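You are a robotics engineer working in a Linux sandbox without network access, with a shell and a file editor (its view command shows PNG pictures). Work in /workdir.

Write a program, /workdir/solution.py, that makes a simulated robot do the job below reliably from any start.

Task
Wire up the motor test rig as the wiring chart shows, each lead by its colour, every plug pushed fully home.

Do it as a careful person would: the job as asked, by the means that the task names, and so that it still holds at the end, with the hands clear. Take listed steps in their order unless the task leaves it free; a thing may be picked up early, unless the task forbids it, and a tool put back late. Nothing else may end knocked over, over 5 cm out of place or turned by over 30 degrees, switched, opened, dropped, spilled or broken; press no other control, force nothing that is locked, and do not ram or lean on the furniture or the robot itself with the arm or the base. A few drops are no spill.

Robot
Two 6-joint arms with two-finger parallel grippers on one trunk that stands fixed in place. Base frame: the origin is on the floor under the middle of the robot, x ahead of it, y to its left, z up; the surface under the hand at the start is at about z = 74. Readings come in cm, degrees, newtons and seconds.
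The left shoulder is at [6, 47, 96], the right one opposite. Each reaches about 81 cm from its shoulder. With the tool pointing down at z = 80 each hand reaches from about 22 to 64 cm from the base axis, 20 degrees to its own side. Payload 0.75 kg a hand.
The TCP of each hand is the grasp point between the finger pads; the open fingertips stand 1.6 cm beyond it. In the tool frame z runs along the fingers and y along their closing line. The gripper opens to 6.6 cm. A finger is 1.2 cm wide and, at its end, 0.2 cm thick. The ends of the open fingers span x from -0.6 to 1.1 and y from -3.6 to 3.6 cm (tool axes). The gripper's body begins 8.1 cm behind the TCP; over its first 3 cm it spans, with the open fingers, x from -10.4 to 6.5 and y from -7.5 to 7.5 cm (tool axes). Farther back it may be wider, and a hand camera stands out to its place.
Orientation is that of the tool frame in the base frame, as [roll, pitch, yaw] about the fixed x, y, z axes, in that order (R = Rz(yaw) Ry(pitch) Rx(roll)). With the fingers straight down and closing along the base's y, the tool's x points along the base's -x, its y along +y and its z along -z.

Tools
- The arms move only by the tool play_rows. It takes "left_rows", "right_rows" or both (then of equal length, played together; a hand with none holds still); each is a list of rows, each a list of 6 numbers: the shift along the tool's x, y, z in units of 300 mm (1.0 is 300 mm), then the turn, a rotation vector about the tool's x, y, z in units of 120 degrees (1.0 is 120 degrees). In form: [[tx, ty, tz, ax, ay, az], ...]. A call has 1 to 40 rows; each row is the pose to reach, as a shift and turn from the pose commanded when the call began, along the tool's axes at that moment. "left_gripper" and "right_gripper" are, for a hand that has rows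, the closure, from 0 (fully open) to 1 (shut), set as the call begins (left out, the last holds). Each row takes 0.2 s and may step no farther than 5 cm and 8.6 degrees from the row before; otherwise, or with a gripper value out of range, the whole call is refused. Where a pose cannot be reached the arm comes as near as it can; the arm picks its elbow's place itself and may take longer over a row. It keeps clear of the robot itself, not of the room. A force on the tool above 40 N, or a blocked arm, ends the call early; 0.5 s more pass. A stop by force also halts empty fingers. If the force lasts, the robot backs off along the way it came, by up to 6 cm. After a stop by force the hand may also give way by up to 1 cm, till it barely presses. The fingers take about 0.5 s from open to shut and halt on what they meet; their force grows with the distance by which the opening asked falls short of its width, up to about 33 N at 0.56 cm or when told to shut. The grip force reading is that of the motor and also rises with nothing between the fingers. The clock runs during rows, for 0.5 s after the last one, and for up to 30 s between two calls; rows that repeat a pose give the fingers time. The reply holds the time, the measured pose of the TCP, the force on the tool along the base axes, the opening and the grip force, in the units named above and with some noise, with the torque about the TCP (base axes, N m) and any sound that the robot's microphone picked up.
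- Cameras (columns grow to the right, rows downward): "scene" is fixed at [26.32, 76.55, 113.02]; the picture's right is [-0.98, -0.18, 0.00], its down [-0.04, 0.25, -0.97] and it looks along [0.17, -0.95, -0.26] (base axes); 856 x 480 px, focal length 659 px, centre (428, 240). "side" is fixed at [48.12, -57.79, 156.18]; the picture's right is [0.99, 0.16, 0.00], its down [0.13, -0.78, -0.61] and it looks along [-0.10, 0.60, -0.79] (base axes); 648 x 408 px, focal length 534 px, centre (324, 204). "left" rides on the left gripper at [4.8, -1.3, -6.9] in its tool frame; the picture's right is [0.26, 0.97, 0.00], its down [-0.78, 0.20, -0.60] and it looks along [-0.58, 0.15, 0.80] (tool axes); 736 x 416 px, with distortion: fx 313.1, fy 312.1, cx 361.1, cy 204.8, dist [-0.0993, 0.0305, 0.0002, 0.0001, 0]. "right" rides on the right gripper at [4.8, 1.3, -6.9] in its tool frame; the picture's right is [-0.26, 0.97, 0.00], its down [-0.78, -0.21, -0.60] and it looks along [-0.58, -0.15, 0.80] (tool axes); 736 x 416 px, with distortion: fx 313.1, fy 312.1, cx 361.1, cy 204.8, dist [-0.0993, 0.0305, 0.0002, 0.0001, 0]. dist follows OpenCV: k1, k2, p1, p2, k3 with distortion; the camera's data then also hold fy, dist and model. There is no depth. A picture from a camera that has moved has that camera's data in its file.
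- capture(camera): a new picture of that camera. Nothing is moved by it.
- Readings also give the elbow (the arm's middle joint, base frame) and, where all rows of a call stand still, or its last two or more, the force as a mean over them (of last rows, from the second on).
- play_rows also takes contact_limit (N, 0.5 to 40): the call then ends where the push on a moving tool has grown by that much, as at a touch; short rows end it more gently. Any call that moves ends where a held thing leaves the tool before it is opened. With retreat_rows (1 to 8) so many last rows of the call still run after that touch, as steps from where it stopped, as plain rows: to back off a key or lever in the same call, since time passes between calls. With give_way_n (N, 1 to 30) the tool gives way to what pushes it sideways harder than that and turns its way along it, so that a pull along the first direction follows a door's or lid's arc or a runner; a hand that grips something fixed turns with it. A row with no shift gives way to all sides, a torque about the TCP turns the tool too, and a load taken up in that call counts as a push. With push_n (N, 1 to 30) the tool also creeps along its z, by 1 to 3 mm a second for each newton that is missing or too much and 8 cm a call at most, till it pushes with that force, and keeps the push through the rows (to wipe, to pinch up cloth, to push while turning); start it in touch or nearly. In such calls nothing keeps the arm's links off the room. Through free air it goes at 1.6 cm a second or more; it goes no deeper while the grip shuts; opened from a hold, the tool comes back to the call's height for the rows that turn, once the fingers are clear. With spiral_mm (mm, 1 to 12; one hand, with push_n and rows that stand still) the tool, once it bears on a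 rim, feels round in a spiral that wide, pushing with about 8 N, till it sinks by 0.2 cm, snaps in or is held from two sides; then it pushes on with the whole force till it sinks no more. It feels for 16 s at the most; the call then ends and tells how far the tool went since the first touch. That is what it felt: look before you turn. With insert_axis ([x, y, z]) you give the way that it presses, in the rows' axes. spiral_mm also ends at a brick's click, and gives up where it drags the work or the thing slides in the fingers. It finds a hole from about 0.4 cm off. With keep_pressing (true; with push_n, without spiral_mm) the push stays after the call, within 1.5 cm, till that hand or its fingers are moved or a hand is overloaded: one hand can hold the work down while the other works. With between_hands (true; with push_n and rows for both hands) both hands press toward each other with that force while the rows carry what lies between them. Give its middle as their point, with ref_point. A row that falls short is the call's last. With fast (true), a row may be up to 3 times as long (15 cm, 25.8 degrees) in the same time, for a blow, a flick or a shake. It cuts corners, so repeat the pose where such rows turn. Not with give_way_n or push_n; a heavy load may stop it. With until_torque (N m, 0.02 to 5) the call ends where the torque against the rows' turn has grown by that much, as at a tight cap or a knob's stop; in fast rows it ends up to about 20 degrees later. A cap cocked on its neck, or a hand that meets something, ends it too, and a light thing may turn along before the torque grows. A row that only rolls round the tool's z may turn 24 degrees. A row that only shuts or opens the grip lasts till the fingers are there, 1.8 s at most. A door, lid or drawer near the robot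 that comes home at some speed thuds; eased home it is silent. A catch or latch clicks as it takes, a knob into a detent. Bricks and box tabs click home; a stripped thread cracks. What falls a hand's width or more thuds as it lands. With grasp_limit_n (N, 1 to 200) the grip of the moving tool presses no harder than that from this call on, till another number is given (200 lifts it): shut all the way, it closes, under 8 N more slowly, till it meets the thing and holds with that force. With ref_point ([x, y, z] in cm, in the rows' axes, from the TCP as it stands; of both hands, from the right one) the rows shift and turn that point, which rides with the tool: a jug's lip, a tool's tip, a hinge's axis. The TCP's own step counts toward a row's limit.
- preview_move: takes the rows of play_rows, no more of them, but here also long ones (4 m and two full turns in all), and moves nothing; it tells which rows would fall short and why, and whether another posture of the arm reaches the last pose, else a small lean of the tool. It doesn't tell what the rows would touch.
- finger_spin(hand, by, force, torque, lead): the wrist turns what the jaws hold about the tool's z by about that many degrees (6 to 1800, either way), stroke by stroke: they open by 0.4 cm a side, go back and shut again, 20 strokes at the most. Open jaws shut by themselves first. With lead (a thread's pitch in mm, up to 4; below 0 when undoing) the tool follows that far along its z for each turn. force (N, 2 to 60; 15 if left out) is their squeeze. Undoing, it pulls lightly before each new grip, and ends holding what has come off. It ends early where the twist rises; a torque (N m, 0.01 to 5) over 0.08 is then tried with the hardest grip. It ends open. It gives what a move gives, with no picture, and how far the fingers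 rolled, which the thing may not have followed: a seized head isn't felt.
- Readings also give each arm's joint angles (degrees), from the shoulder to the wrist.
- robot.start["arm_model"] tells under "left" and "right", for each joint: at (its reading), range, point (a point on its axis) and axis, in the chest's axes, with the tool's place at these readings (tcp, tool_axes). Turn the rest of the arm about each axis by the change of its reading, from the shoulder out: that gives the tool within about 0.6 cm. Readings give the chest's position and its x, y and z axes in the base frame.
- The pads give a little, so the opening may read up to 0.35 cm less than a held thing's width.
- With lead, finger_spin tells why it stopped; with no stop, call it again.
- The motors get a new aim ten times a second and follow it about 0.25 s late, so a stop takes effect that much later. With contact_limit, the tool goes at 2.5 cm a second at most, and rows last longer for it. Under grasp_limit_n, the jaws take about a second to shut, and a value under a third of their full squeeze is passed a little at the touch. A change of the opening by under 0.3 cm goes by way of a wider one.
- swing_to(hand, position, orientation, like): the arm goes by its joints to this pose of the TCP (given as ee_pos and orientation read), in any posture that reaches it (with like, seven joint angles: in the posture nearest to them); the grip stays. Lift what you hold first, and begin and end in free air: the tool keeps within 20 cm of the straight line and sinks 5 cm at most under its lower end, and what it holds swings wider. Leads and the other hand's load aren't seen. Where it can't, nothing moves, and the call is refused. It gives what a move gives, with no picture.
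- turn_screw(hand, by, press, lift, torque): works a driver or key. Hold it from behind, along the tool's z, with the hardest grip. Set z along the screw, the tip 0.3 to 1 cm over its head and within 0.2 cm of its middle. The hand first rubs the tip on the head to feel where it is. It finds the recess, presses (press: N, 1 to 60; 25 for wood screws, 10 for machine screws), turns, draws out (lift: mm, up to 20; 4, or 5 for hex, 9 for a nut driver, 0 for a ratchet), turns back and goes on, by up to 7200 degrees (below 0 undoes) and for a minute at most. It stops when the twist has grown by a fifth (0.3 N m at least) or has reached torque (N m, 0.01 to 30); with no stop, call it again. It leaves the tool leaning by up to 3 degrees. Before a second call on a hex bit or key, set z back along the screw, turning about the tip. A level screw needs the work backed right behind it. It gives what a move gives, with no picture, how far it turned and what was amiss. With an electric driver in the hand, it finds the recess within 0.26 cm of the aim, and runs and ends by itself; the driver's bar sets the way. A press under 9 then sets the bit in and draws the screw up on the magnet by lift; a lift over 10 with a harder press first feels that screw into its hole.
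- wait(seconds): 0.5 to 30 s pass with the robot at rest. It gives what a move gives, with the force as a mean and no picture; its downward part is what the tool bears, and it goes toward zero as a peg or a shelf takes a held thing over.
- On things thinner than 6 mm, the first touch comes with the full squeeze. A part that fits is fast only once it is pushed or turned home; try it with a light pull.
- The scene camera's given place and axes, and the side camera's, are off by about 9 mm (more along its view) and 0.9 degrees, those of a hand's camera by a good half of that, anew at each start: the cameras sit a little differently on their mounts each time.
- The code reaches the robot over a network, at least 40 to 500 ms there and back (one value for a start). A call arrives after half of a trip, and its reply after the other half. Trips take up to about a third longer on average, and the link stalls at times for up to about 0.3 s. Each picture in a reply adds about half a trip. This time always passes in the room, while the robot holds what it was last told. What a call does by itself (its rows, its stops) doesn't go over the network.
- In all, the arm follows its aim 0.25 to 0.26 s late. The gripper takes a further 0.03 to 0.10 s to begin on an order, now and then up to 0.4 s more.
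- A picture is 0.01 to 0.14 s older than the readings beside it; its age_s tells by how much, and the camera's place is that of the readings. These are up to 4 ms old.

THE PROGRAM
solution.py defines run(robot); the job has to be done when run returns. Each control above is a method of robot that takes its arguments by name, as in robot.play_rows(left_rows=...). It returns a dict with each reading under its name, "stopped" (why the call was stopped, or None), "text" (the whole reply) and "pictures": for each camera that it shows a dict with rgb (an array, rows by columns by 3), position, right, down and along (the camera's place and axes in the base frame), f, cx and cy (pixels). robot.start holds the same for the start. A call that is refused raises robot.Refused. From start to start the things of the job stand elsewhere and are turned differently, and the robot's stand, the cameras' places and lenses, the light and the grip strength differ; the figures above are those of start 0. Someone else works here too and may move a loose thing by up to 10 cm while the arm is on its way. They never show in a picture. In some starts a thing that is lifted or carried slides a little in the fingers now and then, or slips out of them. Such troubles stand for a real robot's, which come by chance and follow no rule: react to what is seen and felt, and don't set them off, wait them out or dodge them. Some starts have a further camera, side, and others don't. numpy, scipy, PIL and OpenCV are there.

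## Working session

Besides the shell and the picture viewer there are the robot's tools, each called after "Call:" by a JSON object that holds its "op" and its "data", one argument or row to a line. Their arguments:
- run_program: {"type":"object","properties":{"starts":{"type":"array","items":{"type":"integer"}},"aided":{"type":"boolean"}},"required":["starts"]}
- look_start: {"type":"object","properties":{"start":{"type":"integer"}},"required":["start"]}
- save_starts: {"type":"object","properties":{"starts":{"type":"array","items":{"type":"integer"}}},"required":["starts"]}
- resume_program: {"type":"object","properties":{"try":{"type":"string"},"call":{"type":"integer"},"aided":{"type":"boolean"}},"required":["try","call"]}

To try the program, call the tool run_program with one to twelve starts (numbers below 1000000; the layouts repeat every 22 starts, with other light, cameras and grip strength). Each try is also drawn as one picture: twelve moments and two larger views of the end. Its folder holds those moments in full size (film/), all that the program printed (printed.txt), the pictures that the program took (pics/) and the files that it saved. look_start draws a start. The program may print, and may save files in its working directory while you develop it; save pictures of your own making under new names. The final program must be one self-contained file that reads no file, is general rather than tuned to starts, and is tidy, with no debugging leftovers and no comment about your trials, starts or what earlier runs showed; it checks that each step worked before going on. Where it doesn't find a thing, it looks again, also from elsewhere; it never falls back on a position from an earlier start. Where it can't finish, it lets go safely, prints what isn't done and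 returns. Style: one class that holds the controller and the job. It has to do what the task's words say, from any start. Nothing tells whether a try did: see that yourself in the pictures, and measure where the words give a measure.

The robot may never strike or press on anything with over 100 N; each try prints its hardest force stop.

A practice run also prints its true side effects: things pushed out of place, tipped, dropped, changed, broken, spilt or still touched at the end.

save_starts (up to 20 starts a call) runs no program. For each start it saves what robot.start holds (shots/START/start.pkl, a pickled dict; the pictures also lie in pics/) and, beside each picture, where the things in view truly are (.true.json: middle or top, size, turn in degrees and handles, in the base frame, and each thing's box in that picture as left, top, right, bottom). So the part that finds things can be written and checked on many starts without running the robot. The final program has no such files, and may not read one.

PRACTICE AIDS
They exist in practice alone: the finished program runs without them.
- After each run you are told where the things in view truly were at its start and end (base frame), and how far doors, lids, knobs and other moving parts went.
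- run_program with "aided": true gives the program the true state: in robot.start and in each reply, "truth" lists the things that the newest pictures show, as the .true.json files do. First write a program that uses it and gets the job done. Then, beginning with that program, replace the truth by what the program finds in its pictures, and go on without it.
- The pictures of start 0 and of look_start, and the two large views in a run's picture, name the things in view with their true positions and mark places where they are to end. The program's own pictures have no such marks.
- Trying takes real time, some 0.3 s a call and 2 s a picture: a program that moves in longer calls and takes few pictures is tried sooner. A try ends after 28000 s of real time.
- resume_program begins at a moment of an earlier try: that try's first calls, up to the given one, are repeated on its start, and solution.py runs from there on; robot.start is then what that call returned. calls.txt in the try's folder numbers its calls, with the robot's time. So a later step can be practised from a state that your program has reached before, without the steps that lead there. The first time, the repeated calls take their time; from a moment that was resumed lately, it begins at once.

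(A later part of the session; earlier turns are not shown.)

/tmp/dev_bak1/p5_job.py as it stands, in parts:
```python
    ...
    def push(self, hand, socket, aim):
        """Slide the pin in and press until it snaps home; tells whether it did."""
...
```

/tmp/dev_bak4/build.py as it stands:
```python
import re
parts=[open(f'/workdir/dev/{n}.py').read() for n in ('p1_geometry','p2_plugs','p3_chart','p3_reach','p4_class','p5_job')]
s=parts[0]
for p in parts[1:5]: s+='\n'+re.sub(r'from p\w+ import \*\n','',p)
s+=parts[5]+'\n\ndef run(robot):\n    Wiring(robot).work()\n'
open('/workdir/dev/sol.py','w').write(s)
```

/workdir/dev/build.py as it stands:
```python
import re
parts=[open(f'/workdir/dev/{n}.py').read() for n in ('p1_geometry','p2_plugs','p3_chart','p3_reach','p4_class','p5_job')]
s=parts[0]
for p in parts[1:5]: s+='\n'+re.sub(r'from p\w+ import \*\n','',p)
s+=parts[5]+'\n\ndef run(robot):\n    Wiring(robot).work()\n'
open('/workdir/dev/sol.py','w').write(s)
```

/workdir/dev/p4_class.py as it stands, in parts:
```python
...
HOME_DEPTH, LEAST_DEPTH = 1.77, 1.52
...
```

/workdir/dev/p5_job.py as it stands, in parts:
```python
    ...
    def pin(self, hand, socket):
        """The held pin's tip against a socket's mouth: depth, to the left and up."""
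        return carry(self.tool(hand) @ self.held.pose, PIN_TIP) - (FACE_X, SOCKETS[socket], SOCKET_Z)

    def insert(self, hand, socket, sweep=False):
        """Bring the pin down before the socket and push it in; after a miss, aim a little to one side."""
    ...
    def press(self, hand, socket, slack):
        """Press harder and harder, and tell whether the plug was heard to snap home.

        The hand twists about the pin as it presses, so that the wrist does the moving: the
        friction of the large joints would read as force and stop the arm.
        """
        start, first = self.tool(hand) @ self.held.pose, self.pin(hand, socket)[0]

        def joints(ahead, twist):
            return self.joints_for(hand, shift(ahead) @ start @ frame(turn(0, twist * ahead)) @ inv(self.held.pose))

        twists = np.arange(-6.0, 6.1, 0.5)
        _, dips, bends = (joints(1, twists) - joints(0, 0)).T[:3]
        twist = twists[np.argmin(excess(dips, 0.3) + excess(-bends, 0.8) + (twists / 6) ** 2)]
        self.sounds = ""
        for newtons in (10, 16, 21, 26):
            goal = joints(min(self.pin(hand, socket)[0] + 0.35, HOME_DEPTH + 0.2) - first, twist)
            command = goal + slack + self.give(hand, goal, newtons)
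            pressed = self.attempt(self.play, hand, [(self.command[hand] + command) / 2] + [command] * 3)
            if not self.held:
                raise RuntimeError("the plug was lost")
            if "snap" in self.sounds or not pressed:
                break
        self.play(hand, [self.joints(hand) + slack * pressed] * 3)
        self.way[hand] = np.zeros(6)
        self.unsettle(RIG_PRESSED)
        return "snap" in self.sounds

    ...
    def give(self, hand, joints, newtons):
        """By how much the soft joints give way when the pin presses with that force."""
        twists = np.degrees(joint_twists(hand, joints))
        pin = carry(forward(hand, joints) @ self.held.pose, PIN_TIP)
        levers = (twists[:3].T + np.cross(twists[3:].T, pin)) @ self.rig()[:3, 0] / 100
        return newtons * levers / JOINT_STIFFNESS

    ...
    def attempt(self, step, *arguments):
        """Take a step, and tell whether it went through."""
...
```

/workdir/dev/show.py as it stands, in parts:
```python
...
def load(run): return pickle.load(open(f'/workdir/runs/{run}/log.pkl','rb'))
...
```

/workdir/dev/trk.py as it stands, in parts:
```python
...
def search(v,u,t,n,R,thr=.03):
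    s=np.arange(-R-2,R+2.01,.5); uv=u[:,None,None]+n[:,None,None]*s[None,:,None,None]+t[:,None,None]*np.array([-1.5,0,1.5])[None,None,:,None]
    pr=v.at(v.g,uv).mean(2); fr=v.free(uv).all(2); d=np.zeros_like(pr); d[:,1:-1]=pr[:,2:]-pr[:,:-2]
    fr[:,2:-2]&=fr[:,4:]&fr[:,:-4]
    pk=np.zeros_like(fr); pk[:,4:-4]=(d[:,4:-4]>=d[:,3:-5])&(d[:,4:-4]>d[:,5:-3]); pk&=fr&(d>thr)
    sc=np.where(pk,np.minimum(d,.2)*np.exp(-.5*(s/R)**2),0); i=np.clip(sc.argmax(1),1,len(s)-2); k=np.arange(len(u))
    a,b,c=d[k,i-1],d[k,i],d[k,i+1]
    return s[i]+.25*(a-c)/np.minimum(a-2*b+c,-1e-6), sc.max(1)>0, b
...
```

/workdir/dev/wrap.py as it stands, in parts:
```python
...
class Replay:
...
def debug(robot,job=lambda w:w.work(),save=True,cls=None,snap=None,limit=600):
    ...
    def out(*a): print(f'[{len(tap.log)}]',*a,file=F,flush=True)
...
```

Call:
{"op": "run_program", "data": {
  "starts": [2002,2004,2006,2009,2010,2011,2016,2019,2020,2023]
}}

```text
start 2002: the program ran to its end; ended at 529 s after 336 calls; force stops 0; side effects: none; picture: runs/022_start2002/film.png
truly, at the start (base frame, cm): red test lead middle [35.6, 10.3, 75.7]; red plug middle [33.8, -3.1, 76.0], turned 180.0 degrees; red plug middle [37.4, -3.1, 76.0], turned 1.0 degrees; yellow test lead middle [35.7, -27.1, 75.7]; yellow plug middle [33.8, -13.7, 76.0], turned 0.0 degrees; yellow plug middle [37.5, -13.7, 76.0], turned 180.0 degrees; black test lead middle [42.6, 13.4, 75.6]; black plug middle [40.8, -3.1, 76.0], turned 0.0 degrees; black plug middle [44.4, -3.0, 76.0], turned 0.0 degrees; green test lead middle [42.7, -27.0, 75.7]; green plug middle [40.8, -13.7, 76.0], turned 177.0 degrees; green plug middle [44.4, -13.7, 76.0], turned 180.0 degrees; blue test lead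 middle [49.7, -27.0, 75.7]; blue plug middle [47.8, -13.6, 76.0], turned 180.0 degrees; blue plug middle [51.4, -13.6, 76.0], turned 179.0 degrees; motor test rig middle [48.1, -8.3, 81.0], turned -90.0 degrees
truly, at the end (base frame, cm): red test lead middle [41.4, 7.7, 77.5]; red plug middle [53.7, 5.3, 79.4], turned 91.0 degrees; red plug middle [53.8, 15.9, 79.4], turned 91.0 degrees; yellow test lead middle [47.1, -12.6, 78.8]; yellow plug middle [53.8, 0.1, 79.4], turned -91.0 degrees; yellow plug middle [53.9, -8.6, 79.4], turned 92.0 degrees; black test lead middle [41.6, 4.4, 77.0]; black plug middle [53.7, -13.4, 79.4], turned 90.0 degrees; black plug middle [53.6, 21.5, 79.4], turned 91.0 degrees; green test lead middle [43.7, -21.9, 77.7]; green plug middle [53.9, -18.2, 79.4], turned 84.0 degrees; green plug middle [53.9, -32.2, 79.4], turned 79.0 degrees; blue test lead middle [45.9, -33.2, 77.6]; blue plug middle [53.8, -23.0, 79.4], turned 94.0 degrees; blue plug middle [53.9, -37.4, 79.4], turned -91.0 degrees
Setback: the plug is not where it was
Setback: the plug is not where it was
All ten plugs are home.

start 2004: the program ran to its end; ended at 512 s after 334 calls; force stops 0; side effects: none; picture: runs/022_start2004/film.png
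truly, at the start (base frame, cm): red test lead middle [30.2, 11.5, 75.7]; red plug middle [28.3, -1.9, 76.0], turned 179.0 degrees; red plug middle [31.9, -1.9, 76.0], turned 1.0 degrees; yellow test lead middle [30.1, -25.9, 75.7]; yellow plug middle [28.3, -12.5, 76.0], turned 0.0 degrees; yellow plug middle [31.9, -12.5, 76.0], turned 180.0 degrees; black test lead middle [37.1, 14.5, 75.6]; black plug middle [35.3, -1.9, 76.0], turned 0.0 degrees; black plug middle [38.9, -1.9, 76.0], turned 0.0 degrees; green test lead middle [37.0, -25.9, 75.7]; green plug middle [35.3, -12.5, 76.0], turned 177.0 degrees; green plug middle [38.9, -12.5, 76.0], turned 179.0 degrees; blue test lead middle [44.0, -25.9, 75.7]; blue plug middle [42.3, -12.5, 76.0], turned 180.0 degrees; blue plug middle [45.9, -12.5, 76.0], turned 179.0 degrees; motor test rig middle [42.6, -7.2, 81.0], turned -90.0 degrees
truly, at the end (base frame, cm): red test lead middle [36.0, 8.7, 77.5]; red plug middle [48.3, 6.4, 79.4], turned 90.0 degrees; red plug middle [48.2, 17.0, 79.4], turned -91.0 degrees; yellow test lead middle [41.4, -11.2, 78.5]; yellow plug middle [48.3, 1.2, 79.4], turned -92.0 degrees; yellow plug middle [48.3, -7.5, 79.4], turned -99.0 degrees; black test lead middle [38.2, 5.6, 77.8]; black plug middle [48.3, -12.3, 79.4], turned 90.0 degrees; black plug middle [48.4, 22.6, 79.4], turned 90.0 degrees; green test lead middle [38.2, -20.3, 77.7]; green plug middle [48.3, -17.1, 79.4], turned -89.0 degrees; green plug middle [48.2, -31.1, 79.4], turned 88.0 degrees; blue test lead middle [40.4, -32.0, 77.5]; blue plug middle [48.3, -21.9, 79.4], turned 91.0 degrees; blue plug middle [48.2, -36.3, 79.4], turned -92.0 degrees
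Setback: the plug is not where it was
All ten plugs are home.

start 2006: the program ran to its end; ended at 582 s after 349 calls; force stops 0; side effects: none; picture: runs/022_start2006/film.png
truly, at the start (base frame, cm): red test lead middle [32.9, 15.3, 75.7]; red plug middle [32.0, 1.8, 76.0], turned -177.0 degrees; red plug middle [35.6, 2.1, 76.0], turned 5.0 degrees; yellow test lead middle [35.5, -22.0, 75.7]; yellow plug middle [32.7, -8.8, 76.0], turned 4.0 degrees; yellow plug middle [36.4, -8.5, 76.0], turned -176.0 degrees; black test lead middle [39.7, 18.8, 75.6]; black plug middle [39.0, 2.3, 76.0], turned 4.0 degrees; black plug middle [42.6, 2.5, 76.0], turned 4.0 degrees; green test lead middle [42.4, -21.5, 75.7]; green plug middle [39.7, -8.3, 76.0], turned -179.0 degrees; green plug middle [43.3, -8.1, 76.0], turned -177.0 degrees; blue test lead middle [49.4, -21.1, 75.7]; blue plug middle [46.7, -7.8, 76.0], turned -176.0 degrees; blue plug middle [50.3, -7.6, 76.0], turned -177.0 degrees; motor test rig middle [46.7, -2.5, 81.0], turned -86.0 degrees
truly, at the end (base frame, cm): red test lead middle [39.0, 13.0, 77.4]; red plug middle [51.4, 11.4, 79.4], turned -87.0 degrees; red plug middle [50.7, 22.0, 79.4], turned -87.0 degrees; yellow test lead middle [39.2, -0.3, 77.4]; yellow plug middle [51.8, 6.3, 79.4], turned 96.0 degrees; yellow plug middle [52.4, -2.4, 79.4], turned 94.0 degrees; black test lead middle [41.4, 10.0, 77.7]; black plug middle [52.7, -7.2, 79.4], turned 93.0 degrees; black plug middle [50.3, 27.6, 79.4], turned 95.0 degrees; green test lead middle [43.2, -21.9, 78.8]; green plug middle [53.0, -12.0, 79.4], turned -86.0 degrees; green plug middle [54.0, -26.0, 79.4], turned 94.0 degrees; blue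 test lead middle [44.0, -26.5, 78.8]; blue plug middle [53.3, -16.8, 79.4], turned -87.0 degrees; blue plug middle [54.3, -31.2, 79.4], turned 95.0 degrees
Setback: the plug is not where it was
All ten plugs are home.

start 2009: the program ran to its end; ended at 616 s after 350 calls; force stops 0; side effects: none; picture: runs/022_start2009/film.png
truly, at the start (base frame, cm): red test lead middle [33.4, 10.9, 75.7]; red plug middle [32.2, -2.6, 76.0], turned -178.0 degrees; red plug middle [35.8, -2.5, 76.0], turned 3.0 degrees; yellow test lead middle [34.9, -26.5, 75.7]; yellow plug middle [32.6, -13.2, 76.0], turned 2.0 degrees; yellow plug middle [36.2, -13.1, 76.0], turned -178.0 degrees; black test lead middle [40.3, 14.2, 75.6]; black plug middle [39.2, -2.3, 76.0], turned 2.0 degrees; black plug middle [42.8, -2.2, 76.0], turned 3.0 degrees; green test lead middle [41.9, -26.2, 75.7]; green plug middle [39.6, -12.9, 76.0], turned 179.0 degrees; green plug middle [43.2, -12.8, 76.0], turned -178.0 degrees; blue test lead middle [48.9, -26.0, 75.7]; blue plug middle [46.6, -12.7, 76.0], turned -178.0 degrees; blue plug middle [50.2, -12.5, 76.0], turned -178.0 degrees; motor test rig middle [46.7, -7.3, 81.0], turned -88.0 degrees
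truly, at the end (base frame, cm): red test lead middle [39.5, 8.1, 77.4]; red plug middle [51.7, 6.5, 79.4], turned 93.0 degrees; red plug middle [51.4, 17.1, 79.4], turned 94.0 degrees; yellow test lead middle [45.5, -11.4, 78.5]; yellow plug middle [52.1, 1.2, 79.4], turned -89.0 degrees; yellow plug middle [52.4, -7.4, 79.4], turned 93.0 degrees; black test lead middle [39.9, 5.1, 77.0]; black plug middle [52.6, -12.2, 79.4], turned 93.0 degrees; black plug middle [51.2, 22.7, 79.4], turned 93.0 degrees; green test lead middle [42.8, -20.5, 77.8]; green plug middle [52.8, -17.0, 79.4], turned -87.0 degrees; green plug middle [53.3, -31.0, 79.4], turned 91.0 degrees; blue test lead middle [44.5, -31.6, 77.7]; blue plug middle [53.0, -21.8, 79.4], turned -89.0 degrees; blue plug middle [53.5, -36.2, 79.4], turned -88.0 degrees
Setback: the plug is not where it was
Setback: the plug is not where it was
All ten plugs are home.

start 2010: the program ran to its end; ended at 668 s after 358 calls; force stops 0; side effects: none; picture: runs/022_start2010/film.png
truly, at the start (base frame, cm): red test lead middle [32.9, 10.9, 75.7]; red plug middle [32.2, -2.6, 76.0], turned -176.0 degrees; red plug middle [35.8, -2.3, 76.0], turned 5.0 degrees; yellow test lead middle [35.9, -26.4, 75.7]; yellow plug middle [33.0, -13.1, 76.0], turned 5.0 degrees; yellow plug middle [36.6, -12.8, 76.0], turned -176.0 degrees; black test lead middle [39.7, 14.5, 75.6]; black plug middle [39.2, -2.0, 76.0], turned 5.0 degrees; black plug middle [42.8, -1.7, 76.0], turned 5.0 degrees; green test lead middle [42.9, -25.8, 75.7]; green plug middle [40.0, -12.6, 76.0], turned -179.0 degrees; green plug middle [43.6, -12.3, 76.0], turned -176.0 degrees; blue test lead middle [49.8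, -25.3, 75.7]; blue plug middle [47.0, -12.0, 76.0], turned -176.0 degrees; blue plug middle [50.6, -11.7, 76.0], turned -176.0 degrees; motor test rig middle [46.9, -6.7, 81.0], turned -85.0 degrees
truly, at the end (base frame, cm): red test lead middle [39.0, 8.8, 77.5]; red plug middle [51.5, 7.3, 79.4], turned 95.0 degrees; red plug middle [50.5, 17.8, 79.4], turned -87.0 degrees; yellow test lead middle [39.3, -4.5, 77.4]; yellow plug middle [51.9, 2.1, 79.4], turned 104.0 degrees; yellow plug middle [52.5, -6.6, 79.4], turned 94.0 degrees; black test lead middle [41.9, 5.9, 78.0]; black plug middle [53.0, -11.3, 79.4], turned 95.0 degrees; black plug middle [50.2, 23.4, 79.4], turned 95.0 degrees; green test lead middle [46.4, -29.3, 77.8]; green plug middle [53.3, -16.1, 79.4], turned 94.0 degrees; green plug middle [54.4, -30.1, 79.4], turned -86.0 degrees; blue test lead middle [45.7, -31.5, 78.0]; blue plug middle [53.7, -20.9, 79.4], turned -96.0 degrees; blue plug middle [54.8, -35.3, 79.4], turned -86.0 degrees
Setback: the plug is not where it was
All ten plugs are home.

start 2011: the program ran to its end; ended at 516 s after 347 calls; force stops 0; side effects: none; picture: runs/022_start2011/film.png
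truly, at the start (base frame, cm): red test lead middle [38.1, 11.1, 75.7]; red plug middle [36.3, -2.3, 76.0], turned 179.0 degrees; red plug middle [39.9, -2.3, 76.0], turned 1.0 degrees; yellow test lead middle [38.0, -26.3, 75.7]; yellow plug middle [36.2, -12.9, 76.0], turned 0.0 degrees; yellow plug middle [39.9, -12.9, 76.0], turned 180.0 degrees; black test lead middle [45.1, 14.1, 75.6]; black plug middle [43.3, -2.3, 76.0], turned 0.0 degrees; black plug middle [46.9, -2.3, 76.0], turned 0.0 degrees; green test lead middle [45.0, -26.3, 75.7]; green plug middle [43.2, -12.9, 76.0], turned 176.0 degrees; green plug middle [46.8, -12.9, 76.0], turned 179.0 degrees; blue test lead middle [52.0, -26.4, 75.7]; blue plug middle [50.2, -13.0, 76.0], turned 180.0 degrees; blue plug middle [53.8, -13.0, 76.0], turned 179.0 degrees; motor test rig middle [50.6, -7.7, 81.0], turned -90.0 degrees
truly, at the end (base frame, cm): red test lead middle [43.7, 8.5, 77.4]; red plug middle [56.2, 5.9, 79.4], turned 90.0 degrees; red plug middle [56.3, 16.5, 79.4], turned -92.0 degrees; yellow test lead middle [43.2, -4.9, 77.5]; yellow plug middle [56.3, 0.7, 79.4], turned 92.0 degrees; yellow plug middle [56.3, -8.0, 79.4], turned 91.0 degrees; black test lead middle [46.5, 5.3, 77.9]; black plug middle [56.3, -12.8, 79.4], turned -91.0 degrees; black plug middle [56.3, 22.1, 79.4], turned 90.0 degrees; green test lead middle [45.8, -27.5, 78.4]; green plug middle [56.2, -17.6, 79.4], turned -91.0 degrees; green plug middle [56.1, -31.6, 79.4], turned -90.0 degrees; blue test lead middle [48.9, -33.1, 78.4]; blue plug middle [56.2, -22.4, 79.4], turned 90.0 degrees; blue plug middle [56.2, -36.8, 79.4], turned -90.0 degrees
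Setback: the plug is not where it was
All ten plugs are home.

start 2016: the program ran to its end; ended at 568 s after 333 calls; force stops 0; side effects: none; picture: runs/022_start2016/film.png
truly, at the start (base frame, cm): red test lead middle [32.8, 32.5, 75.7]; red plug middle [32.2, 19.0, 76.0], turned -175.0 degrees; red plug middle [35.8, 19.3, 76.0], turned 6.0 degrees; yellow test lead middle [36.1, -4.8, 75.7]; yellow plug middle [33.1, 8.4, 76.0], turned 5.0 degrees; yellow plug middle [36.7, 8.8, 76.0], turned -175.0 degrees; black test lead middle [39.5, 36.2, 75.6]; black plug middle [39.1, 19.6, 76.0], turned 5.0 degrees; black plug middle [42.7, 19.9, 76.0], turned 5.0 degrees; green test lead middle [43.0, -4.1, 75.7]; green plug middle [40.1, 9.1, 76.0], turned -178.0 degrees; green plug middle [43.7, 9.4, 76.0], turned -175.0 degrees; blue test lead middle [50.0, -3.5, 75.7]; blue plug middle [47.0, 9.7, 76.0], turned -175.0 degrees; blue plug middle [50.6, 10.0, 76.0], turned -176.0 degrees; motor test rig middle [46.9, 15.0, 81.0], turned -85.0 degrees
truly, at the end (base frame, cm): red test lead middle [37.9, 33.3, 78.3]; red plug middle [51.3, 29.0, 79.4], turned -85.0 degrees; red plug middle [50.4, 39.6, 79.4], turned -85.0 degrees; yellow test lead middle [39.3, 17.3, 77.4]; yellow plug middle [51.8, 23.9, 79.4], turned -82.0 degrees; yellow plug middle [52.6, 15.2, 79.4], turned -84.0 degrees; black test lead middle [40.5, 27.6, 77.1]; black plug middle [53.0, 10.4, 79.4], turned -86.0 degrees; black plug middle [49.9, 45.2, 79.4], turned 95.0 degrees; green test lead middle [43.7, -4.3, 78.7]; green plug middle [53.4, 5.6, 79.4], turned -85.0 degrees; green plug middle [54.6, -8.3, 79.4], turned 95.0 degrees; blue test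 lead middle [44.8, -9.2, 78.7]; blue plug middle [53.9, 0.8, 79.4], turned -85.0 degrees; blue plug middle [55.1, -13.5, 79.4], turned 95.0 degrees; motor test rig middle [46.9, 15.0, 81.0], turned -85.0 degrees
Setback: the plug is not where it was
Setback: the plug is not where it was
All ten plugs are home.

start 2019: the program ran to its end; ended at 713 s after 380 calls; force stops 0; side effects: none; picture: runs/022_start2019/film.png
truly, at the start (base frame, cm): red test lead middle [35.6, 21.2, 75.7]; red plug middle [33.5, 7.8, 76.0], turned 178.0 degrees; red plug middle [37.1, 7.7, 76.0], turned -1.0 degrees; yellow test lead middle [34.6, -16.3, 75.7]; yellow plug middle [33.2, -2.8, 76.0], turned -1.0 degrees; yellow plug middle [36.8, -2.9, 76.0], turned 178.0 degrees; black test lead middle [42.7, 24.0, 75.6]; black plug middle [40.5, 7.6, 76.0], turned -1.0 degrees; black plug middle [44.1, 7.5, 76.0], turned -1.0 degrees; green test lead middle [41.6, -16.4, 75.7]; green plug middle [40.2, -3.0, 76.0], turned 175.0 degrees; green plug middle [43.8, -3.1, 76.0], turned 178.0 degrees; blue test lead middle [48.6, -16.6, 75.7]; blue plug middle [47.2, -3.2, 76.0], turned 178.0 degrees; blue plug middle [50.8, -3.3, 76.0], turned 178.0 degrees; motor test rig middle [47.6, 2.1, 81.0], turned -92.0 degrees
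truly, at the end (base frame, cm): red test lead middle [40.9, 21.0, 77.5]; red plug middle [53.7, 15.6, 79.4], turned -93.0 degrees; red plug middle [53.9, 26.2, 79.4], turned -100.0 degrees; yellow test lead middle [40.5, 4.4, 77.2]; yellow plug middle [53.6, 10.4, 79.4], turned -93.0 degrees; yellow plug middle [53.2, 1.7, 79.4], turned 88.0 degrees; black test lead middle [41.4, 14.5, 76.9]; black plug middle [53.2, -3.1, 79.4], turned 89.0 degrees; black plug middle [54.1, 31.7, 79.4], turned 104.0 degrees; green test lead middle [40.7, -14.8, 77.6]; green plug middle [52.9, -7.9, 79.4], turned 87.0 degrees; green plug middle [52.6, -21.9, 79.4], turned 88.0 degrees; blue test lead middle [43.5, -21.9, 78.2]; blue plug middle [52.9, -12.7, 79.4], turned -93.0 degrees; blue plug middle [52.5, -27.1, 79.4], turned 91.0 degrees
Setback: the plug is not where it was
All ten plugs are home.

start 2020: the program ran to its end; ended at 753 s after 386 calls; force stops 0; side effects: none; picture: runs/022_start2020/film.png
truly, at the start (base frame, cm): red test lead middle [26.3, 20.5, 75.7]; red plug middle [24.3, 7.2, 76.0], turned 179.0 degrees; red plug middle [27.9, 7.1, 76.0], turned 0.0 degrees; yellow test lead middle [25.8, -16.9, 75.7]; yellow plug middle [24.2, -3.4, 76.0], turned 0.0 degrees; yellow plug middle [27.8, -3.5, 76.0], turned 179.0 degrees; black test lead middle [33.3, 23.5, 75.6]; black plug middle [31.3, 7.1, 76.0], turned 0.0 degrees; black plug middle [34.9, 7.0, 76.0], turned 0.0 degrees; green test lead middle [32.8, -16.9, 75.7]; green plug middle [31.2, -3.5, 76.0], turned 176.0 degrees; green plug middle [34.8, -3.6, 76.0], turned 179.0 degrees; blue test lead middle [39.8, -17.0, 75.7]; blue plug middle [38.2, -3.6, 76.0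], turned 179.0 degrees; blue plug middle [41.8, -3.6, 76.0], turned 179.0 degrees; motor test rig middle [38.5, 1.7, 81.0], turned -91.0 degrees
truly, at the end (base frame, cm): red test lead middle [31.7, 20.6, 77.5]; red plug middle [44.4, 15.2, 79.4], turned -92.0 degrees; red plug middle [44.5, 25.8, 79.4], turned 104.0 degrees; yellow test lead middle [31.3, 4.4, 77.2]; yellow plug middle [44.4, 10.0, 79.4], turned -93.0 degrees; yellow plug middle [44.3, 1.3, 79.4], turned -77.0 degrees; black test lead middle [37.4, 20.0, 77.4]; black plug middle [44.2, -3.5, 79.4], turned 89.0 degrees; black plug middle [44.6, 31.4, 79.4], turned -90.0 degrees; green test lead middle [35.4, -20.1, 78.1]; green plug middle [44.1, -8.3, 79.4], turned -89.0 degrees; green plug middle [43.9, -22.3, 79.4], turned -91.0 degrees; blue test lead middle [34.5, -22.2, 78.4]; blue plug middle [44.1, -13.1, 79.4], turned -95.0 degrees; blue plug middle [43.9, -27.5, 79.4], turned -91.0 degrees
Setback: voltmeter - is not made out
All ten plugs are home.

start 2023: the program ran to its end; ended at 631 s after 342 calls; force stops 0; side effects: none; picture: runs/022_start2023/film.png
truly, at the start (base frame, cm): red test lead middle [36.1, 17.3, 75.7]; red plug middle [34.0, 4.0, 76.0], turned 179.0 degrees; red plug middle [37.6, 3.9, 76.0], turned 0.0 degrees; yellow test lead middle [35.4, -20.1, 75.7]; yellow plug middle [33.8, -6.7, 76.0], turned -1.0 degrees; yellow plug middle [37.5, -6.7, 76.0], turned 179.0 degrees; black test lead middle [43.1, 20.2, 75.6]; black plug middle [41.0, 3.8, 76.0], turned -1.0 degrees; black plug middle [44.6, 3.8, 76.0], turned -1.0 degrees; green test lead middle [42.4, -20.2, 75.7]; green plug middle [40.8, -6.8, 76.0], turned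 176.0 degrees; green plug middle [44.5, -6.8, 76.0], turned 179.0 degrees; blue test lead middle [49.4, -20.3, 75.7]; blue plug middle [47.8, -6.9, 76.0], turned 179.0 degrees; blue plug middle [51.4, -7.0, 76.0], turned 178.0 degrees; motor test rig middle [48.2, -1.6, 81.0], turned -91.0 degrees
truly, at the end (base frame, cm): red test lead middle [41.3, 17.4, 77.7]; red plug middle [54.1, 11.9, 79.4], turned -92.0 degrees; red plug middle [54.4, 22.5, 79.4], turned -92.0 degrees; yellow test lead middle [40.9, 1.6, 77.5]; yellow plug middle [54.1, 6.7, 79.4], turned 89.0 degrees; yellow plug middle [53.9, -2.0, 79.4], turned 89.0 degrees; black test lead middle [42.3, 10.9, 77.5]; black plug middle [53.9, -6.8, 79.4], turned -91.0 degrees; black plug middle [54.5, 28.1, 79.4], turned -96.0 degrees; green test lead middle [41.6, -18.5, 77.7]; green plug middle [53.8, -11.6, 79.4], turned 88.0 degrees; green plug middle [53.5, -25.6, 79.4], turned 89.0 degrees; blue test lead middle [43.8, -25.1, 78.5]; blue plug middle [53.7, -16.4, 79.4], turned -95.0 degrees; blue plug middle [53.4, -30.8, 79.4], turned 89.0 degrees
Setback: the plug is not where it was
All ten plugs are home.
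```

```bash
cd /workdir; ls runs/022_start2002 runs/022_start2002/film; ls runs/022_start2002/pics | wc -l; cat runs/022_start2002/printed.txt; grep -h -B6 "not where it was" runs/021_start1101/debug.txt runs/018_start455/debug.txt runs/018_start115/debug.txt | cut -c1-200
```

```text
runs/022_start2002:
calls.txt
film
film.png
pics
printed.txt
solution.py

runs/022_start2002/film:
00_0s.png
01_23s.png
02_46s.png
03_86s.png
04_114s.png
05_145s.png
06_174s.png
07_224s.png
08_279s.png
09_346s.png
10_434s.png
11_529s.png
182
Setback: the plug is not where it was
Setback: the plug is not where it was
All ten plugs are home.
[87]    find_seated green voltmeter + depth 1.83 s 1.0 true [array([  5.66, -23.71,   4.  ])]
[87] PLAN motor S- right from [-0.33 -5.5 ] 91 pitch 27 skew,roll [ -0. -10.] spot None
[87]   via [array([-1.2, -8.8,  9. ])]
[88]  travel right [-1.23 -8.85  6.12] err [-0.07 -0.07  0.01] q [ 44. -37.  67.  18.  37. -67.]
[89]  look right 241 0.94 at [-1.36 -8.89  6.02] res [-0.05 -0.07 -0.08] [ 0.12 -0.06 -0.03]
[89]    find_plugs blue [-2.19 -5.81] 84/0 s1.00 e[-0.03  0.08 -0.01]
[89] SETBACK connect RuntimeError('the plug is not where it was')
--
[86]    find_seated green voltmeter + depth 1.7 s 1.0 true [array([  5.56, -23.69,   4.  ])]
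[86] PLAN motor S- right from [-0.4  -5.61] 92 pitch 21 skew,roll [ 0. -5.] spot None
[86]   via [array([-0.8, -8.4,  9. ])]
[87]  travel right [-0.83 -8.36  6.4 ] err [-0.13  0.09  0.15] q [ 39. -53.  94.  26.  36. -75.]
[88]  look right 232 0.93 at [-1.   -8.21  6.57] res [ 0.02 -0.02 -0.  ] [0.05 0.05 0.02]
[88]    find_plugs blue [-2.21 -6.04] 83/0 s1.00 part e[-0.05  0.03 -0.01]
[88] SETBACK connect RuntimeError('the plug is not where it was')
--
[311]    find_seated yellow motor + depth 1.77 s 1.0 true [array([ 5.69, -0.07,  4.  ])]
[311] PLAN ammeter OUT right from [-14.3   -5.58] 90 pitch 33 skew,roll [5. 5.] spot None
[311]   via [array([-13.6,  -9.4,   9. ])]
[312]  travel right [-13.56  -9.42   5.91] err [ 0.35  0.14 -0.17] q [  41.  -61.  117.   63.   33. -107.]
[313]  look right 0 0.89 at [-13.22  -9.3    5.71] res [ 0.  0. -0.] [0. 0. 0.]
[313]    find_plugs yellow [-14.74  -5.45] 70/0 s1.00 e[ 0.11 -0.18 -0.01]
[313] SETBACK connect RuntimeError('the plug is not where it was')
--
[85]    find_seated green voltmeter + depth 1.71 s 1.0 true [array([  5.44, -23.69,   4.  ])]
[85] PLAN motor S- right from [-0.4 -5.6] 93 pitch 33 skew,roll [ -5. -10.] spot None
[85]   via [array([-1.4, -9.5,  9. ])]
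[86]  travel right [-1.38 -9.46  5.85] err [0.06 0.04 0.11] q [ 49. -31.  59.  20.  31. -55.]
[87]  look right 244 0.93 at [-1.38 -9.41  5.99] res [ 0.01 -0.02  0.01] [ 0.06  0.02 -0.01]
[87]    find_plugs blue [-2.31 -6.14] 84/-0 s1.00 part e[ 0.03  0.11 -0.01]
[87] SETBACK connect RuntimeError('the plug is not where it was')
```

View /workdir/runs/022_start2020/film.png

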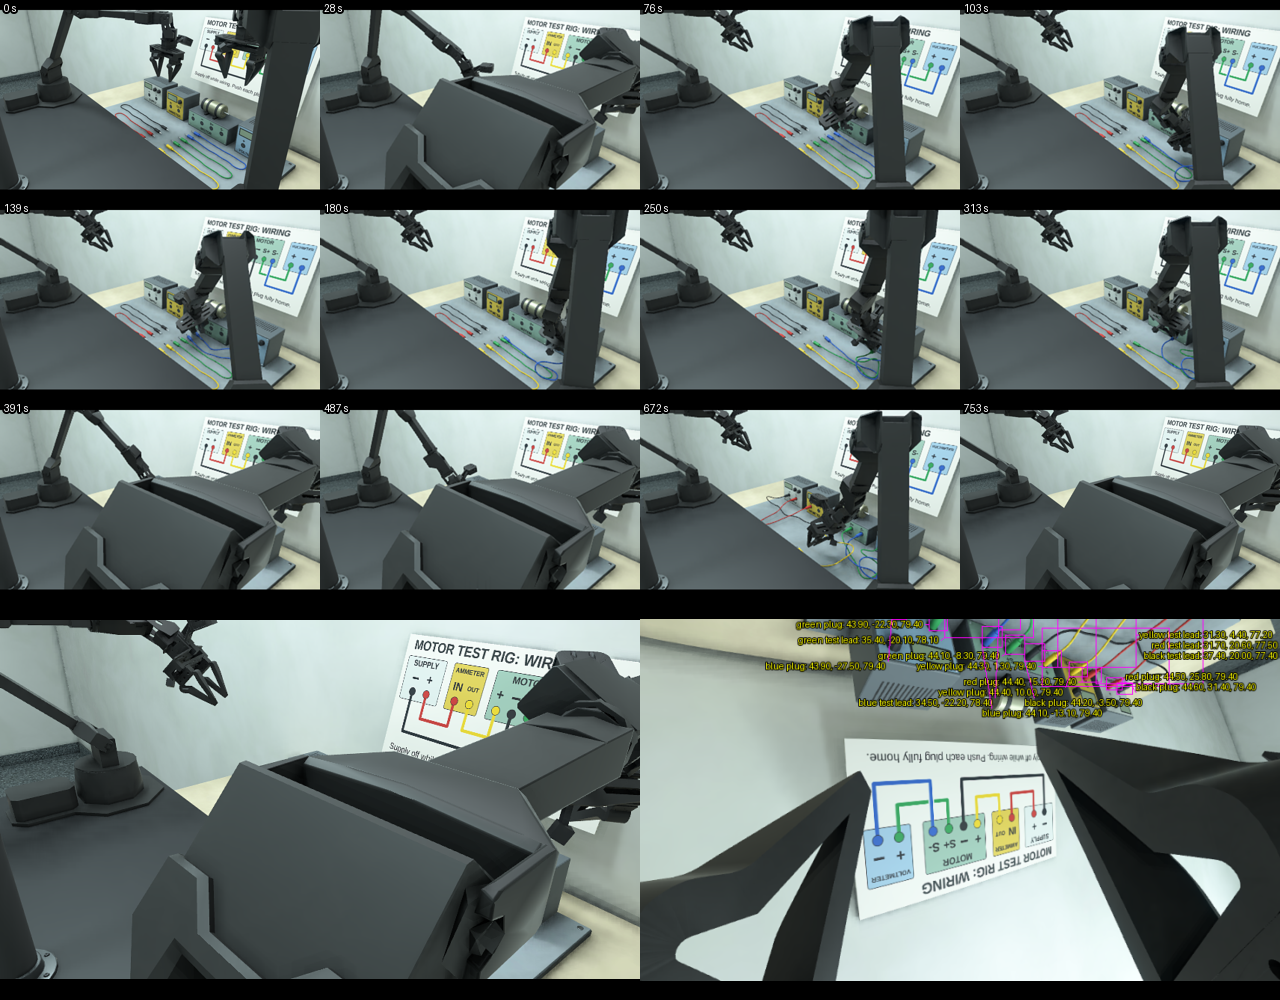

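```bash
cd /workdir; cat > dev/verify.py <<'E'
import numpy as np
D={
2002:"r53.7,5.3 r53.8,15.9 y53.8,0.1 y53.9,-8.6 k53.7,-13.4 k53.6,21.5 g53.9,-18.2 g53.9,-32.2 b53.8,-23.0 b53.9,-37.4 R48.1,-8.3",
2004:"r48.3,6.4 r48.2,17.0 y48.3,1.2 y48.3,-7.5 k48.3,-12.3 k48.4,22.6 g48.3,-17.1 g48.2,-31.1 b48.3,-21.9 b48.2,-36.3 R42.6,-7.2",
2006:"r51.4,11.4 r50.7,22.0 y51.8,6.3 y52.4,-2.4 k52.7,-7.2 k50.3,27.6 g53.0,-12.0 g54.0,-26.0 b53.3,-16.8 b54.3,-31.2 R46.7,-2.5",
2009:"r51.7,6.5 r51.4,17.1 y52.1,1.2 y52.4,-7.4 k52.6,-12.2 k51.2,22.7 g52.8,-17.0 g53.3,-31.0 b53.0,-21.8 b53.5,-36.2 R46.7,-7.3",
2010:"r51.5,7.3 r50.5,17.8 y51.9,2.1 y52.5,-6.6 k53.0,-11.3 k50.2,23.4 g53.3,-16.1 g54.4,-30.1 b53.7,-20.9 b54.8,-35.3 R46.9,-6.7",
2011:"r56.2,5.9 r56.3,16.5 y56.3,0.7 y56.3,-8.0 k56.3,-12.8 k56.3,22.1 g56.2,-17.6 g56.1,-31.6 b56.2,-22.4 b56.2,-36.8 R50.6,-7.7",
2016:"r51.3,29.0 r50.4,39.6 y51.8,23.9 y52.6,15.2 k53.0,10.4 k49.9,45.2 g53.4,5.6 g54.6,-8.3 b53.9,0.8 b55.1,-13.5 R46.9,15.0",
2019:"r53.7,15.6 r53.9,26.2 y53.6,10.4 y53.2,1.7 k53.2,-3.1 k54.1,31.7 g52.9,-7.9 g52.6,-21.9 b52.9,-12.7 b52.5,-27.1 R47.6,2.1",
2020:"r44.4,15.2 r44.5,25.8 y44.4,10.0 y44.3,1.3 k44.2,-3.5 k44.6,31.4 g44.1,-8.3 g43.9,-22.3 b44.1,-13.1 b43.9,-27.5 R38.5,1.7",
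2023:"r54.1,11.9 r54.4,22.5 y54.1,6.7 y53.9,-2.0 k53.9,-6.8 k54.5,28.1 g53.8,-11.6 g53.5,-25.6 b53.7,-16.4 b53.4,-30.8 R48.2,-1.6"}
np.set_printoptions(precision=2,suppress=True,linewidth=200)
for s,t in D.items():
    it=[(w[0],np.array(eval(w[1:]))) for w in t.split()]; R=it.pop()[1]; it.sort(key=lambda x:-x[1][1])
    P=np.array([p for _,p in it])-R; k,c=np.polyfit(P[:,1],P[:,0],1); a=-np.arctan(k)
    x=P@[np.cos(a),np.sin(a)]; y=P@[-np.sin(a),np.cos(a)]
    print(s,''.join(c for c,_ in it),'ahead',x,'y err max',np.abs(y+.25-[30.1,24.5,13.9,8.7,0,-4.8,-9.6,-14.4,-23.6,-28.8]).max().round(2))
E
python3 dev/verify.py; ls runs/022_start2002/pics | tail -8
```

```text
2002 krryykgbgb ahead [5.61 5.79 5.65 5.73 5.8  5.58 5.76 5.64 5.71 5.69] y err max 0.07
2004 krryykgbgb ahead [5.75 5.56 5.68 5.69 5.7  5.71 5.72 5.72 5.64 5.65] y err max 0.04
2006 krryykgbgb ahead [5.64 5.66 5.63 5.69 5.69 5.67 5.64 5.61 5.69 5.63] y err max 0.1
2009 krryykgbgb ahead [5.7  5.67 5.55 5.74 5.69 5.7  5.71 5.72 5.65 5.64] y err max 0.17
2010 krryykgbgb ahead [5.67 5.53 5.69 5.68 5.59 5.72 5.64 5.65 5.62 5.61] y err max 0.11
2011 krryykgbgb ahead [5.63 5.64 5.57 5.68 5.7  5.71 5.62 5.64 5.56 5.67] y err max 0.04
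2016 krryykgbgb ahead [5.66 5.66 5.62 5.67 5.7  5.67 5.64 5.72 5.61 5.65] y err max 0.11
2019 krryykgbgb ahead [5.68 5.63 5.72 5.77 5.61 5.74 5.58 5.71 5.66 5.71] y err max 0.08
2020 krryykgbgb ahead [5.74 5.71 5.74 5.8  5.8  5.76 5.72 5.78 5.69 5.75] y err max 0.08
2023 krryykgbgb ahead [5.76 5.77 5.66 5.75 5.71 5.79 5.78 5.77 5.73 5.72] y err max 0.05
369_left.json
369_left.png
371_left.json
371_left.png
375_right.json
375_right.png
377_right.json
377_right.png
```

```bash
cd /workdir; python3 - <<'E'
import pickle,sys,re,glob
import numpy as np
D=pickle.load(open('runs/021_start1559/log.pkl','rb'))
for n,kw,r in D['log'][::-1]:
    if r.get('truth'):
        for t in r['truth'][:4]: print(t)
        break
for n,kw,r in D['log']:
    if r.get('heard'): print(r['text'][:700]); break
np.set_printoptions(precision=2,suppress=True,linewidth=200)
for f in sorted(glob.glob('runs/021_*/debug.txt')+glob.glob('runs/018_start[134]*/debug.txt')):
    L=open(f).read().split('\n'); out=[]
    for i,l in enumerate(L):
        if 'PRESS' in l:
            sock=re.search(r'PRESS (.*) from',l).group(1); pins=[]; j=i+1; snap=None
            while 'pin' in L[j] or '>>' in L[j]:
                if '>>' in L[j]: snap=len(pins)
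                else: pins.append(float(re.search(r'pin \[\s*([-\d.]+)',L[j]).group(1)))
                j+=1
            ds=[float(re.search(r'depth ([\d.]+)',m).group(1)) for m in L[j:] if 'find_seated' in m and sock+' depth' in m]
            out.append(f'{sock[-5:]}:{snap}:{pins[-2]:.2f}>'+'/'.join(f'{d:.2f}' for d in ds[:2]))
    print(f[5:-10],' '.join(out))
E
```

```text
{'name': 'red test lead', 'centre': [42.7, 14.7, 77.7], 'corners': [[33.7, 16.6, 75.6], [33.7, 14.1, 75.7], [53.0, 9.7, 79.4], [52.9, 20.2, 79.4]], 'top_z': 79.4}
{'name': 'red plug', 'centre': [55.6, 9.6, 79.4], 'size': [1.2, 1.2, 5.2], 'yaw': -97.0, 'tilt': 90, 'foot_top_z': [78.8, 80.0]}
{'name': 'red plug', 'centre': [55.5, 20.2, 79.4], 'size': [1.2, 1.2, 5.2], 'yaw': -92.0, 'tilt': 90, 'foot_top_z': [78.8, 80.0]}
{'name': 'yellow test lead', 'centre': [42.5, -1.0, 77.4], 'corners': [[33.4, -0.4, 76.2], [33.4, -3.3, 75.6], [52.9, -4.2, 79.4], [53.0, 4.4, 79.4]], 'top_z': 79.4}
clock: 95.6
left_ee_pos: [27.89, 36.28, 104.91]
left_orientation: [-178.9, 43.9, 135.0]
left_wrist_force: [1.4, -0.4, 0.3]
left_mean force: [1.24, 0.29, -0.29]
left_torque: [-0.02, 0.02, 0.05]
left_grip_width: 6.61
left_gripper_force: 0.3
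left_joint angles: [3.0, -46.2, 0.0, 139.6, 34.8, 57.1, -54.1]
left_elbow: [-11.6, 47.89, 121.22]
right_ee_pos: [54.53, -33.77, 80.79]
right_orientation: [-172.9, 32.3, -176.9]
right_wrist_force: [-16.1, 0.4, -1.8]
right_mean force: [-16.58, -1.27, -2.43]
right_torque: [-0.28, 0.29, -0.08]
right_grip_width: 1.04
right_gripper_force: 22.9
right_joint angles: [21.8, 29.5, 0.0, 106.7, -49.2, 22.2, 63.4]
right_elbow: [24.34, -39.92, 119.25]
right joints allow a
018_start115 ter -:1:1.72>1.73/1.73 ter +:2:1.82>1.71/1.65 or S-:2:1.93>1.75/1.77 or S+:3:2.01>1.78/1.74 ply -:2:1.94>1.84/1.82 ply +:2:1.98>1.80/1.79 er IN:2:1.90>1.79/1.82 tor -:2:1.95>1.84/1.81 tor +:2:1.78>1.76/1.75 r OUT:1:1.71>1.65/1.67
018_start340 ter -:1:1.74>1.70/1.64 ter +:2:1.92>1.77/1.68 or S-:3:1.92>1.71/1.66 or S+:2:1.88>1.68/1.65 ply -:2:1.94>1.84/1.78 ply +:2:1.74>1.89/1.76 er IN:1:1.68>1.68/1.67 tor -:None:1.78>1.62/1.78 tor -:0:1.80>1.78/1.74 tor +:1:1.75>1.71/1.73 r OUT:None:1.59>1.31/1.55 r OUT:1:1.69>1.55/1.63
018_start455 ter -:2:2.02>1.77/1.79 ter +:1:1.77>1.70/1.68 or S-:1:1.66>1.67/1.63 or S+:1:1.66>1.69/1.70 ply -:1:1.82>1.72/1.65 ply +:2:1.96>1.91/1.77 er IN:2:1.99>1.81/1.75 tor -:2:1.96>1.78/1.78 tor +:2:1.82>1.77/1.78 r OUT:2:1.94>1.72/1.78
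021_start1101 ter -:2:1.85>1.71/1.79 ter +:2:1.85>1.83/1.77 or S-:2:1.70>1.76/1.73 or S+:3:1.83>1.76/1.75 ply -:2:1.81>1.73/1.72 ply +:1:1.66>1.70/1.68 er IN:2:1.88>1.80/1.76 tor -:1:1.81>1.82/1.81 tor +:1:1.67>1.74/1.72 r OUT:1:1.60>1.56/1.75
021_start117 ter -:1:1.67>1.65/1.71 ter +:2:1.93>1.79/1.78 or S-:3:1.83>1.76/1.75 or S+:3:1.92>1.73/1.69 ply -:2:1.89>1.82/1.80 ply +:1:1.66>1.83/1.73 er IN:2:1.79>1.74/1.79 tor -:3:2.03>1.72/1.72 tor +:1:1.68>1.66/1.64
021_start1217 ter -:2:1.84>1.77/1.77 ter +:2:1.93>1.80/1.76 or S-:2:1.85>1.82/1.76 or S+:2:1.86>1.82/1.77 ply -:2:1.91>1.84/1.79 ply +:2:1.71>1.91/1.79 er IN:2:1.94>1.81/1.80 tor -:2:1.90>1.75/1.75 tor +:2:1.81>1.79/1.76 r OUT:1:1.58>1.58/1.68
021_start1332 ter -:1:1.76>1.60/1.70 ter +:3:1.88>1.76/1.71 or S-:1:1.85>1.79/1.78 or S+:1:1.69>1.71/1.66 ply -:1:1.81>1.82/1.74 ply +:1:1.72>1.87/1.79 er IN:2:1.95>1.83/1.82 tor -:3:2.04>1.81/1.80 tor +:1:1.88>1.79/1.72 r OUT:1:1.68>1.63/1.67
021_start1443 ter -:3:1.79>1.83/1.75 ter +:3:1.91>1.80/1.78 or S-:2:1.90>1.78/1.77 or S+:2:1.80>1.73/1.67 ply -:2:1.80>1.75/1.70 ply +:2:1.98>1.88/1.78 er IN:2:1.79>1.68/1.64 tor -:3:1.72>1.74/1.68 tor +:1:1.86>1.67/1.66 r OUT:1:1.68>1.77/1.46
021_start1559 ter -:1:1.85>1.82/1.79 ter +:2:1.93>1.80/1.77 or S-:1:1.79>1.74/1.69 or S+:1:1.76>1.74/1.65 ply -:3:2.02>1.78/1.73 ply +:2:1.82>1.76/1.63 er IN:2:1.96>1.81/1.81 tor -:4:1.78>1.67/1.63 tor +:2:1.84>1.77/1.78 r OUT:1:1.67>1.80/1.70
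021_start1670 ter -:1:1.67>1.73/1.78 ter +:1:1.80>1.83/1.76 or S-:1:1.73>1.70/1.71 or S+:1:1.76>1.80/1.74 ply -:1:1.75>1.74/1.67 ply +:1:1.78>1.86/1.78 er IN:1:1.79>1.68/1.68 tor -:2:1.95>1.82/1.80 tor +:1:1.85>1.83/1.76 r OUT:1:1.75>1.72/1.69
021_start226 ter -:1:1.79>1.79/1.77 ter +:2:1.87>1.79/1.75 or S-:2:1.81>1.79/1.76 or S+:1:1.82>1.76/1.76 ply -:2:1.98>1.84/1.81 ply +:1:1.88>1.85/1.80 er IN:2:1.99>1.83/1.83 tor -:2:2.05>1.88/1.89 tor +:2:1.84>1.76/1.77 r OUT:2:1.90>1.68/1.73
```

View /workdir/runs/022_start2002/pics/369_left.png

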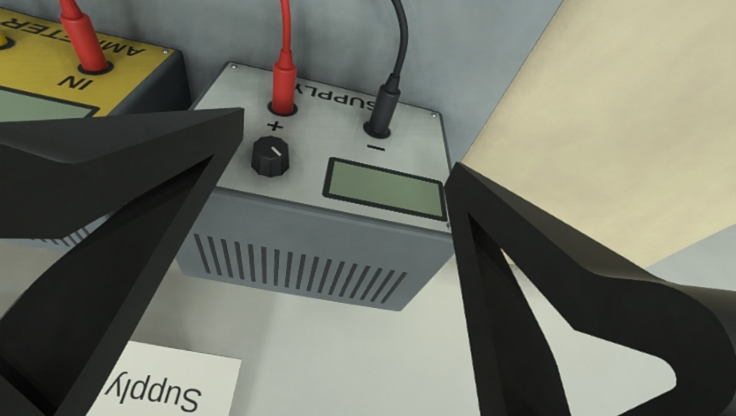

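```bash
cd /workdir; cp solution.py /tmp/solution_v1.py; python3 - <<'E'
def sub(f,a,b):
    s=open(f).read(); assert s.count(a)==1,(f,a); open(f,'w').write(s.replace(a,b))
sub('dev/p5_job.py','''        """Press harder and harder, and tell whether the plug was heard to snap home.
''','''        """Press harder and harder till the plug snaps, then on to the stop; tells whether it snapped.
''')
sub('dev/p5_job.py','''        twists = np.arange(-6.0, 6.1, 0.5)
''','''        def push(newtons):
            goal = joints(min(self.pin(hand, socket)[0] + 0.35, HOME_DEPTH + 0.2) - first, twist)
            command = goal + slack + self.give(hand, goal, newtons)
            unstopped = self.attempt(self.play, hand, [(self.command[hand] + command) / 2] + [command] * 3)
            if not self.held:
                raise RuntimeError("the plug was lost")
            return unstopped

        twists = np.arange(-6.0, 6.1, 0.5)
''')
sub('dev/p5_job.py','''            goal = joints(min(self.pin(hand, socket)[0] + 0.35, HOME_DEPTH + 0.2) - first, twist)
            command = goal + slack + self.give(hand, goal, newtons)
            pressed = self.attempt(self.play, hand, [(self.command[hand] + command) / 2] + [command] * 3)
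            if not self.held:
                raise RuntimeError("the plug was lost")
            if "snap" in self.sounds or not pressed:
                break
''','''            pressed = push(newtons)
            if "snap" in self.sounds or not pressed:
                break
        if pressed and "snap" in self.sounds and self.pin(hand, socket)[0] < HOME_DEPTH + 0.15:
            pressed = push(newtons + 3)
''')
E
python3 dev/build.py; cat > solution.py <<'E'
import sys; sys.path.insert(0,'/workdir/dev')
import wrap
def run(robot):
    wrap.debug(robot,limit=650)
E
cat > dev/depths.py <<'E'
import pickle,sys,re,glob
import numpy as np
for f in sorted(sum([glob.glob(f'runs/{r}_*/debug.txt') for r in sys.argv[1:]],[])):
    L=open(f).read().split('\n'); out=[]
    for i,l in enumerate(L):
        if 'PRESS' in l:
            sock=re.search(r'PRESS (.*) from',l).group(1); pins=[]; j=i+1; snap=None
            while 'pin' in L[j] or '>>' in L[j]:
                if '>>' in L[j]: snap=len(pins)
                else: pins.append(float(re.search(r'pin \[\s*([-\d.]+)',L[j]).group(1)))
                j+=1
            ds=[float(re.search(r'depth ([\d.]+)',m).group(1)) for m in L[j:] if 'find_seated' in m and sock+' depth' in m]
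            out.append(f'{sock[-5:]}:{snap}:'+','.join(f'{p:.2f}' for p in pins[snap or 0:-1])+'>'+'/'.join(f'{d:.2f}' for d in ds[:2]))
    print(f[5:-10],' '.join(out))
E
```

```text
(no output)
```

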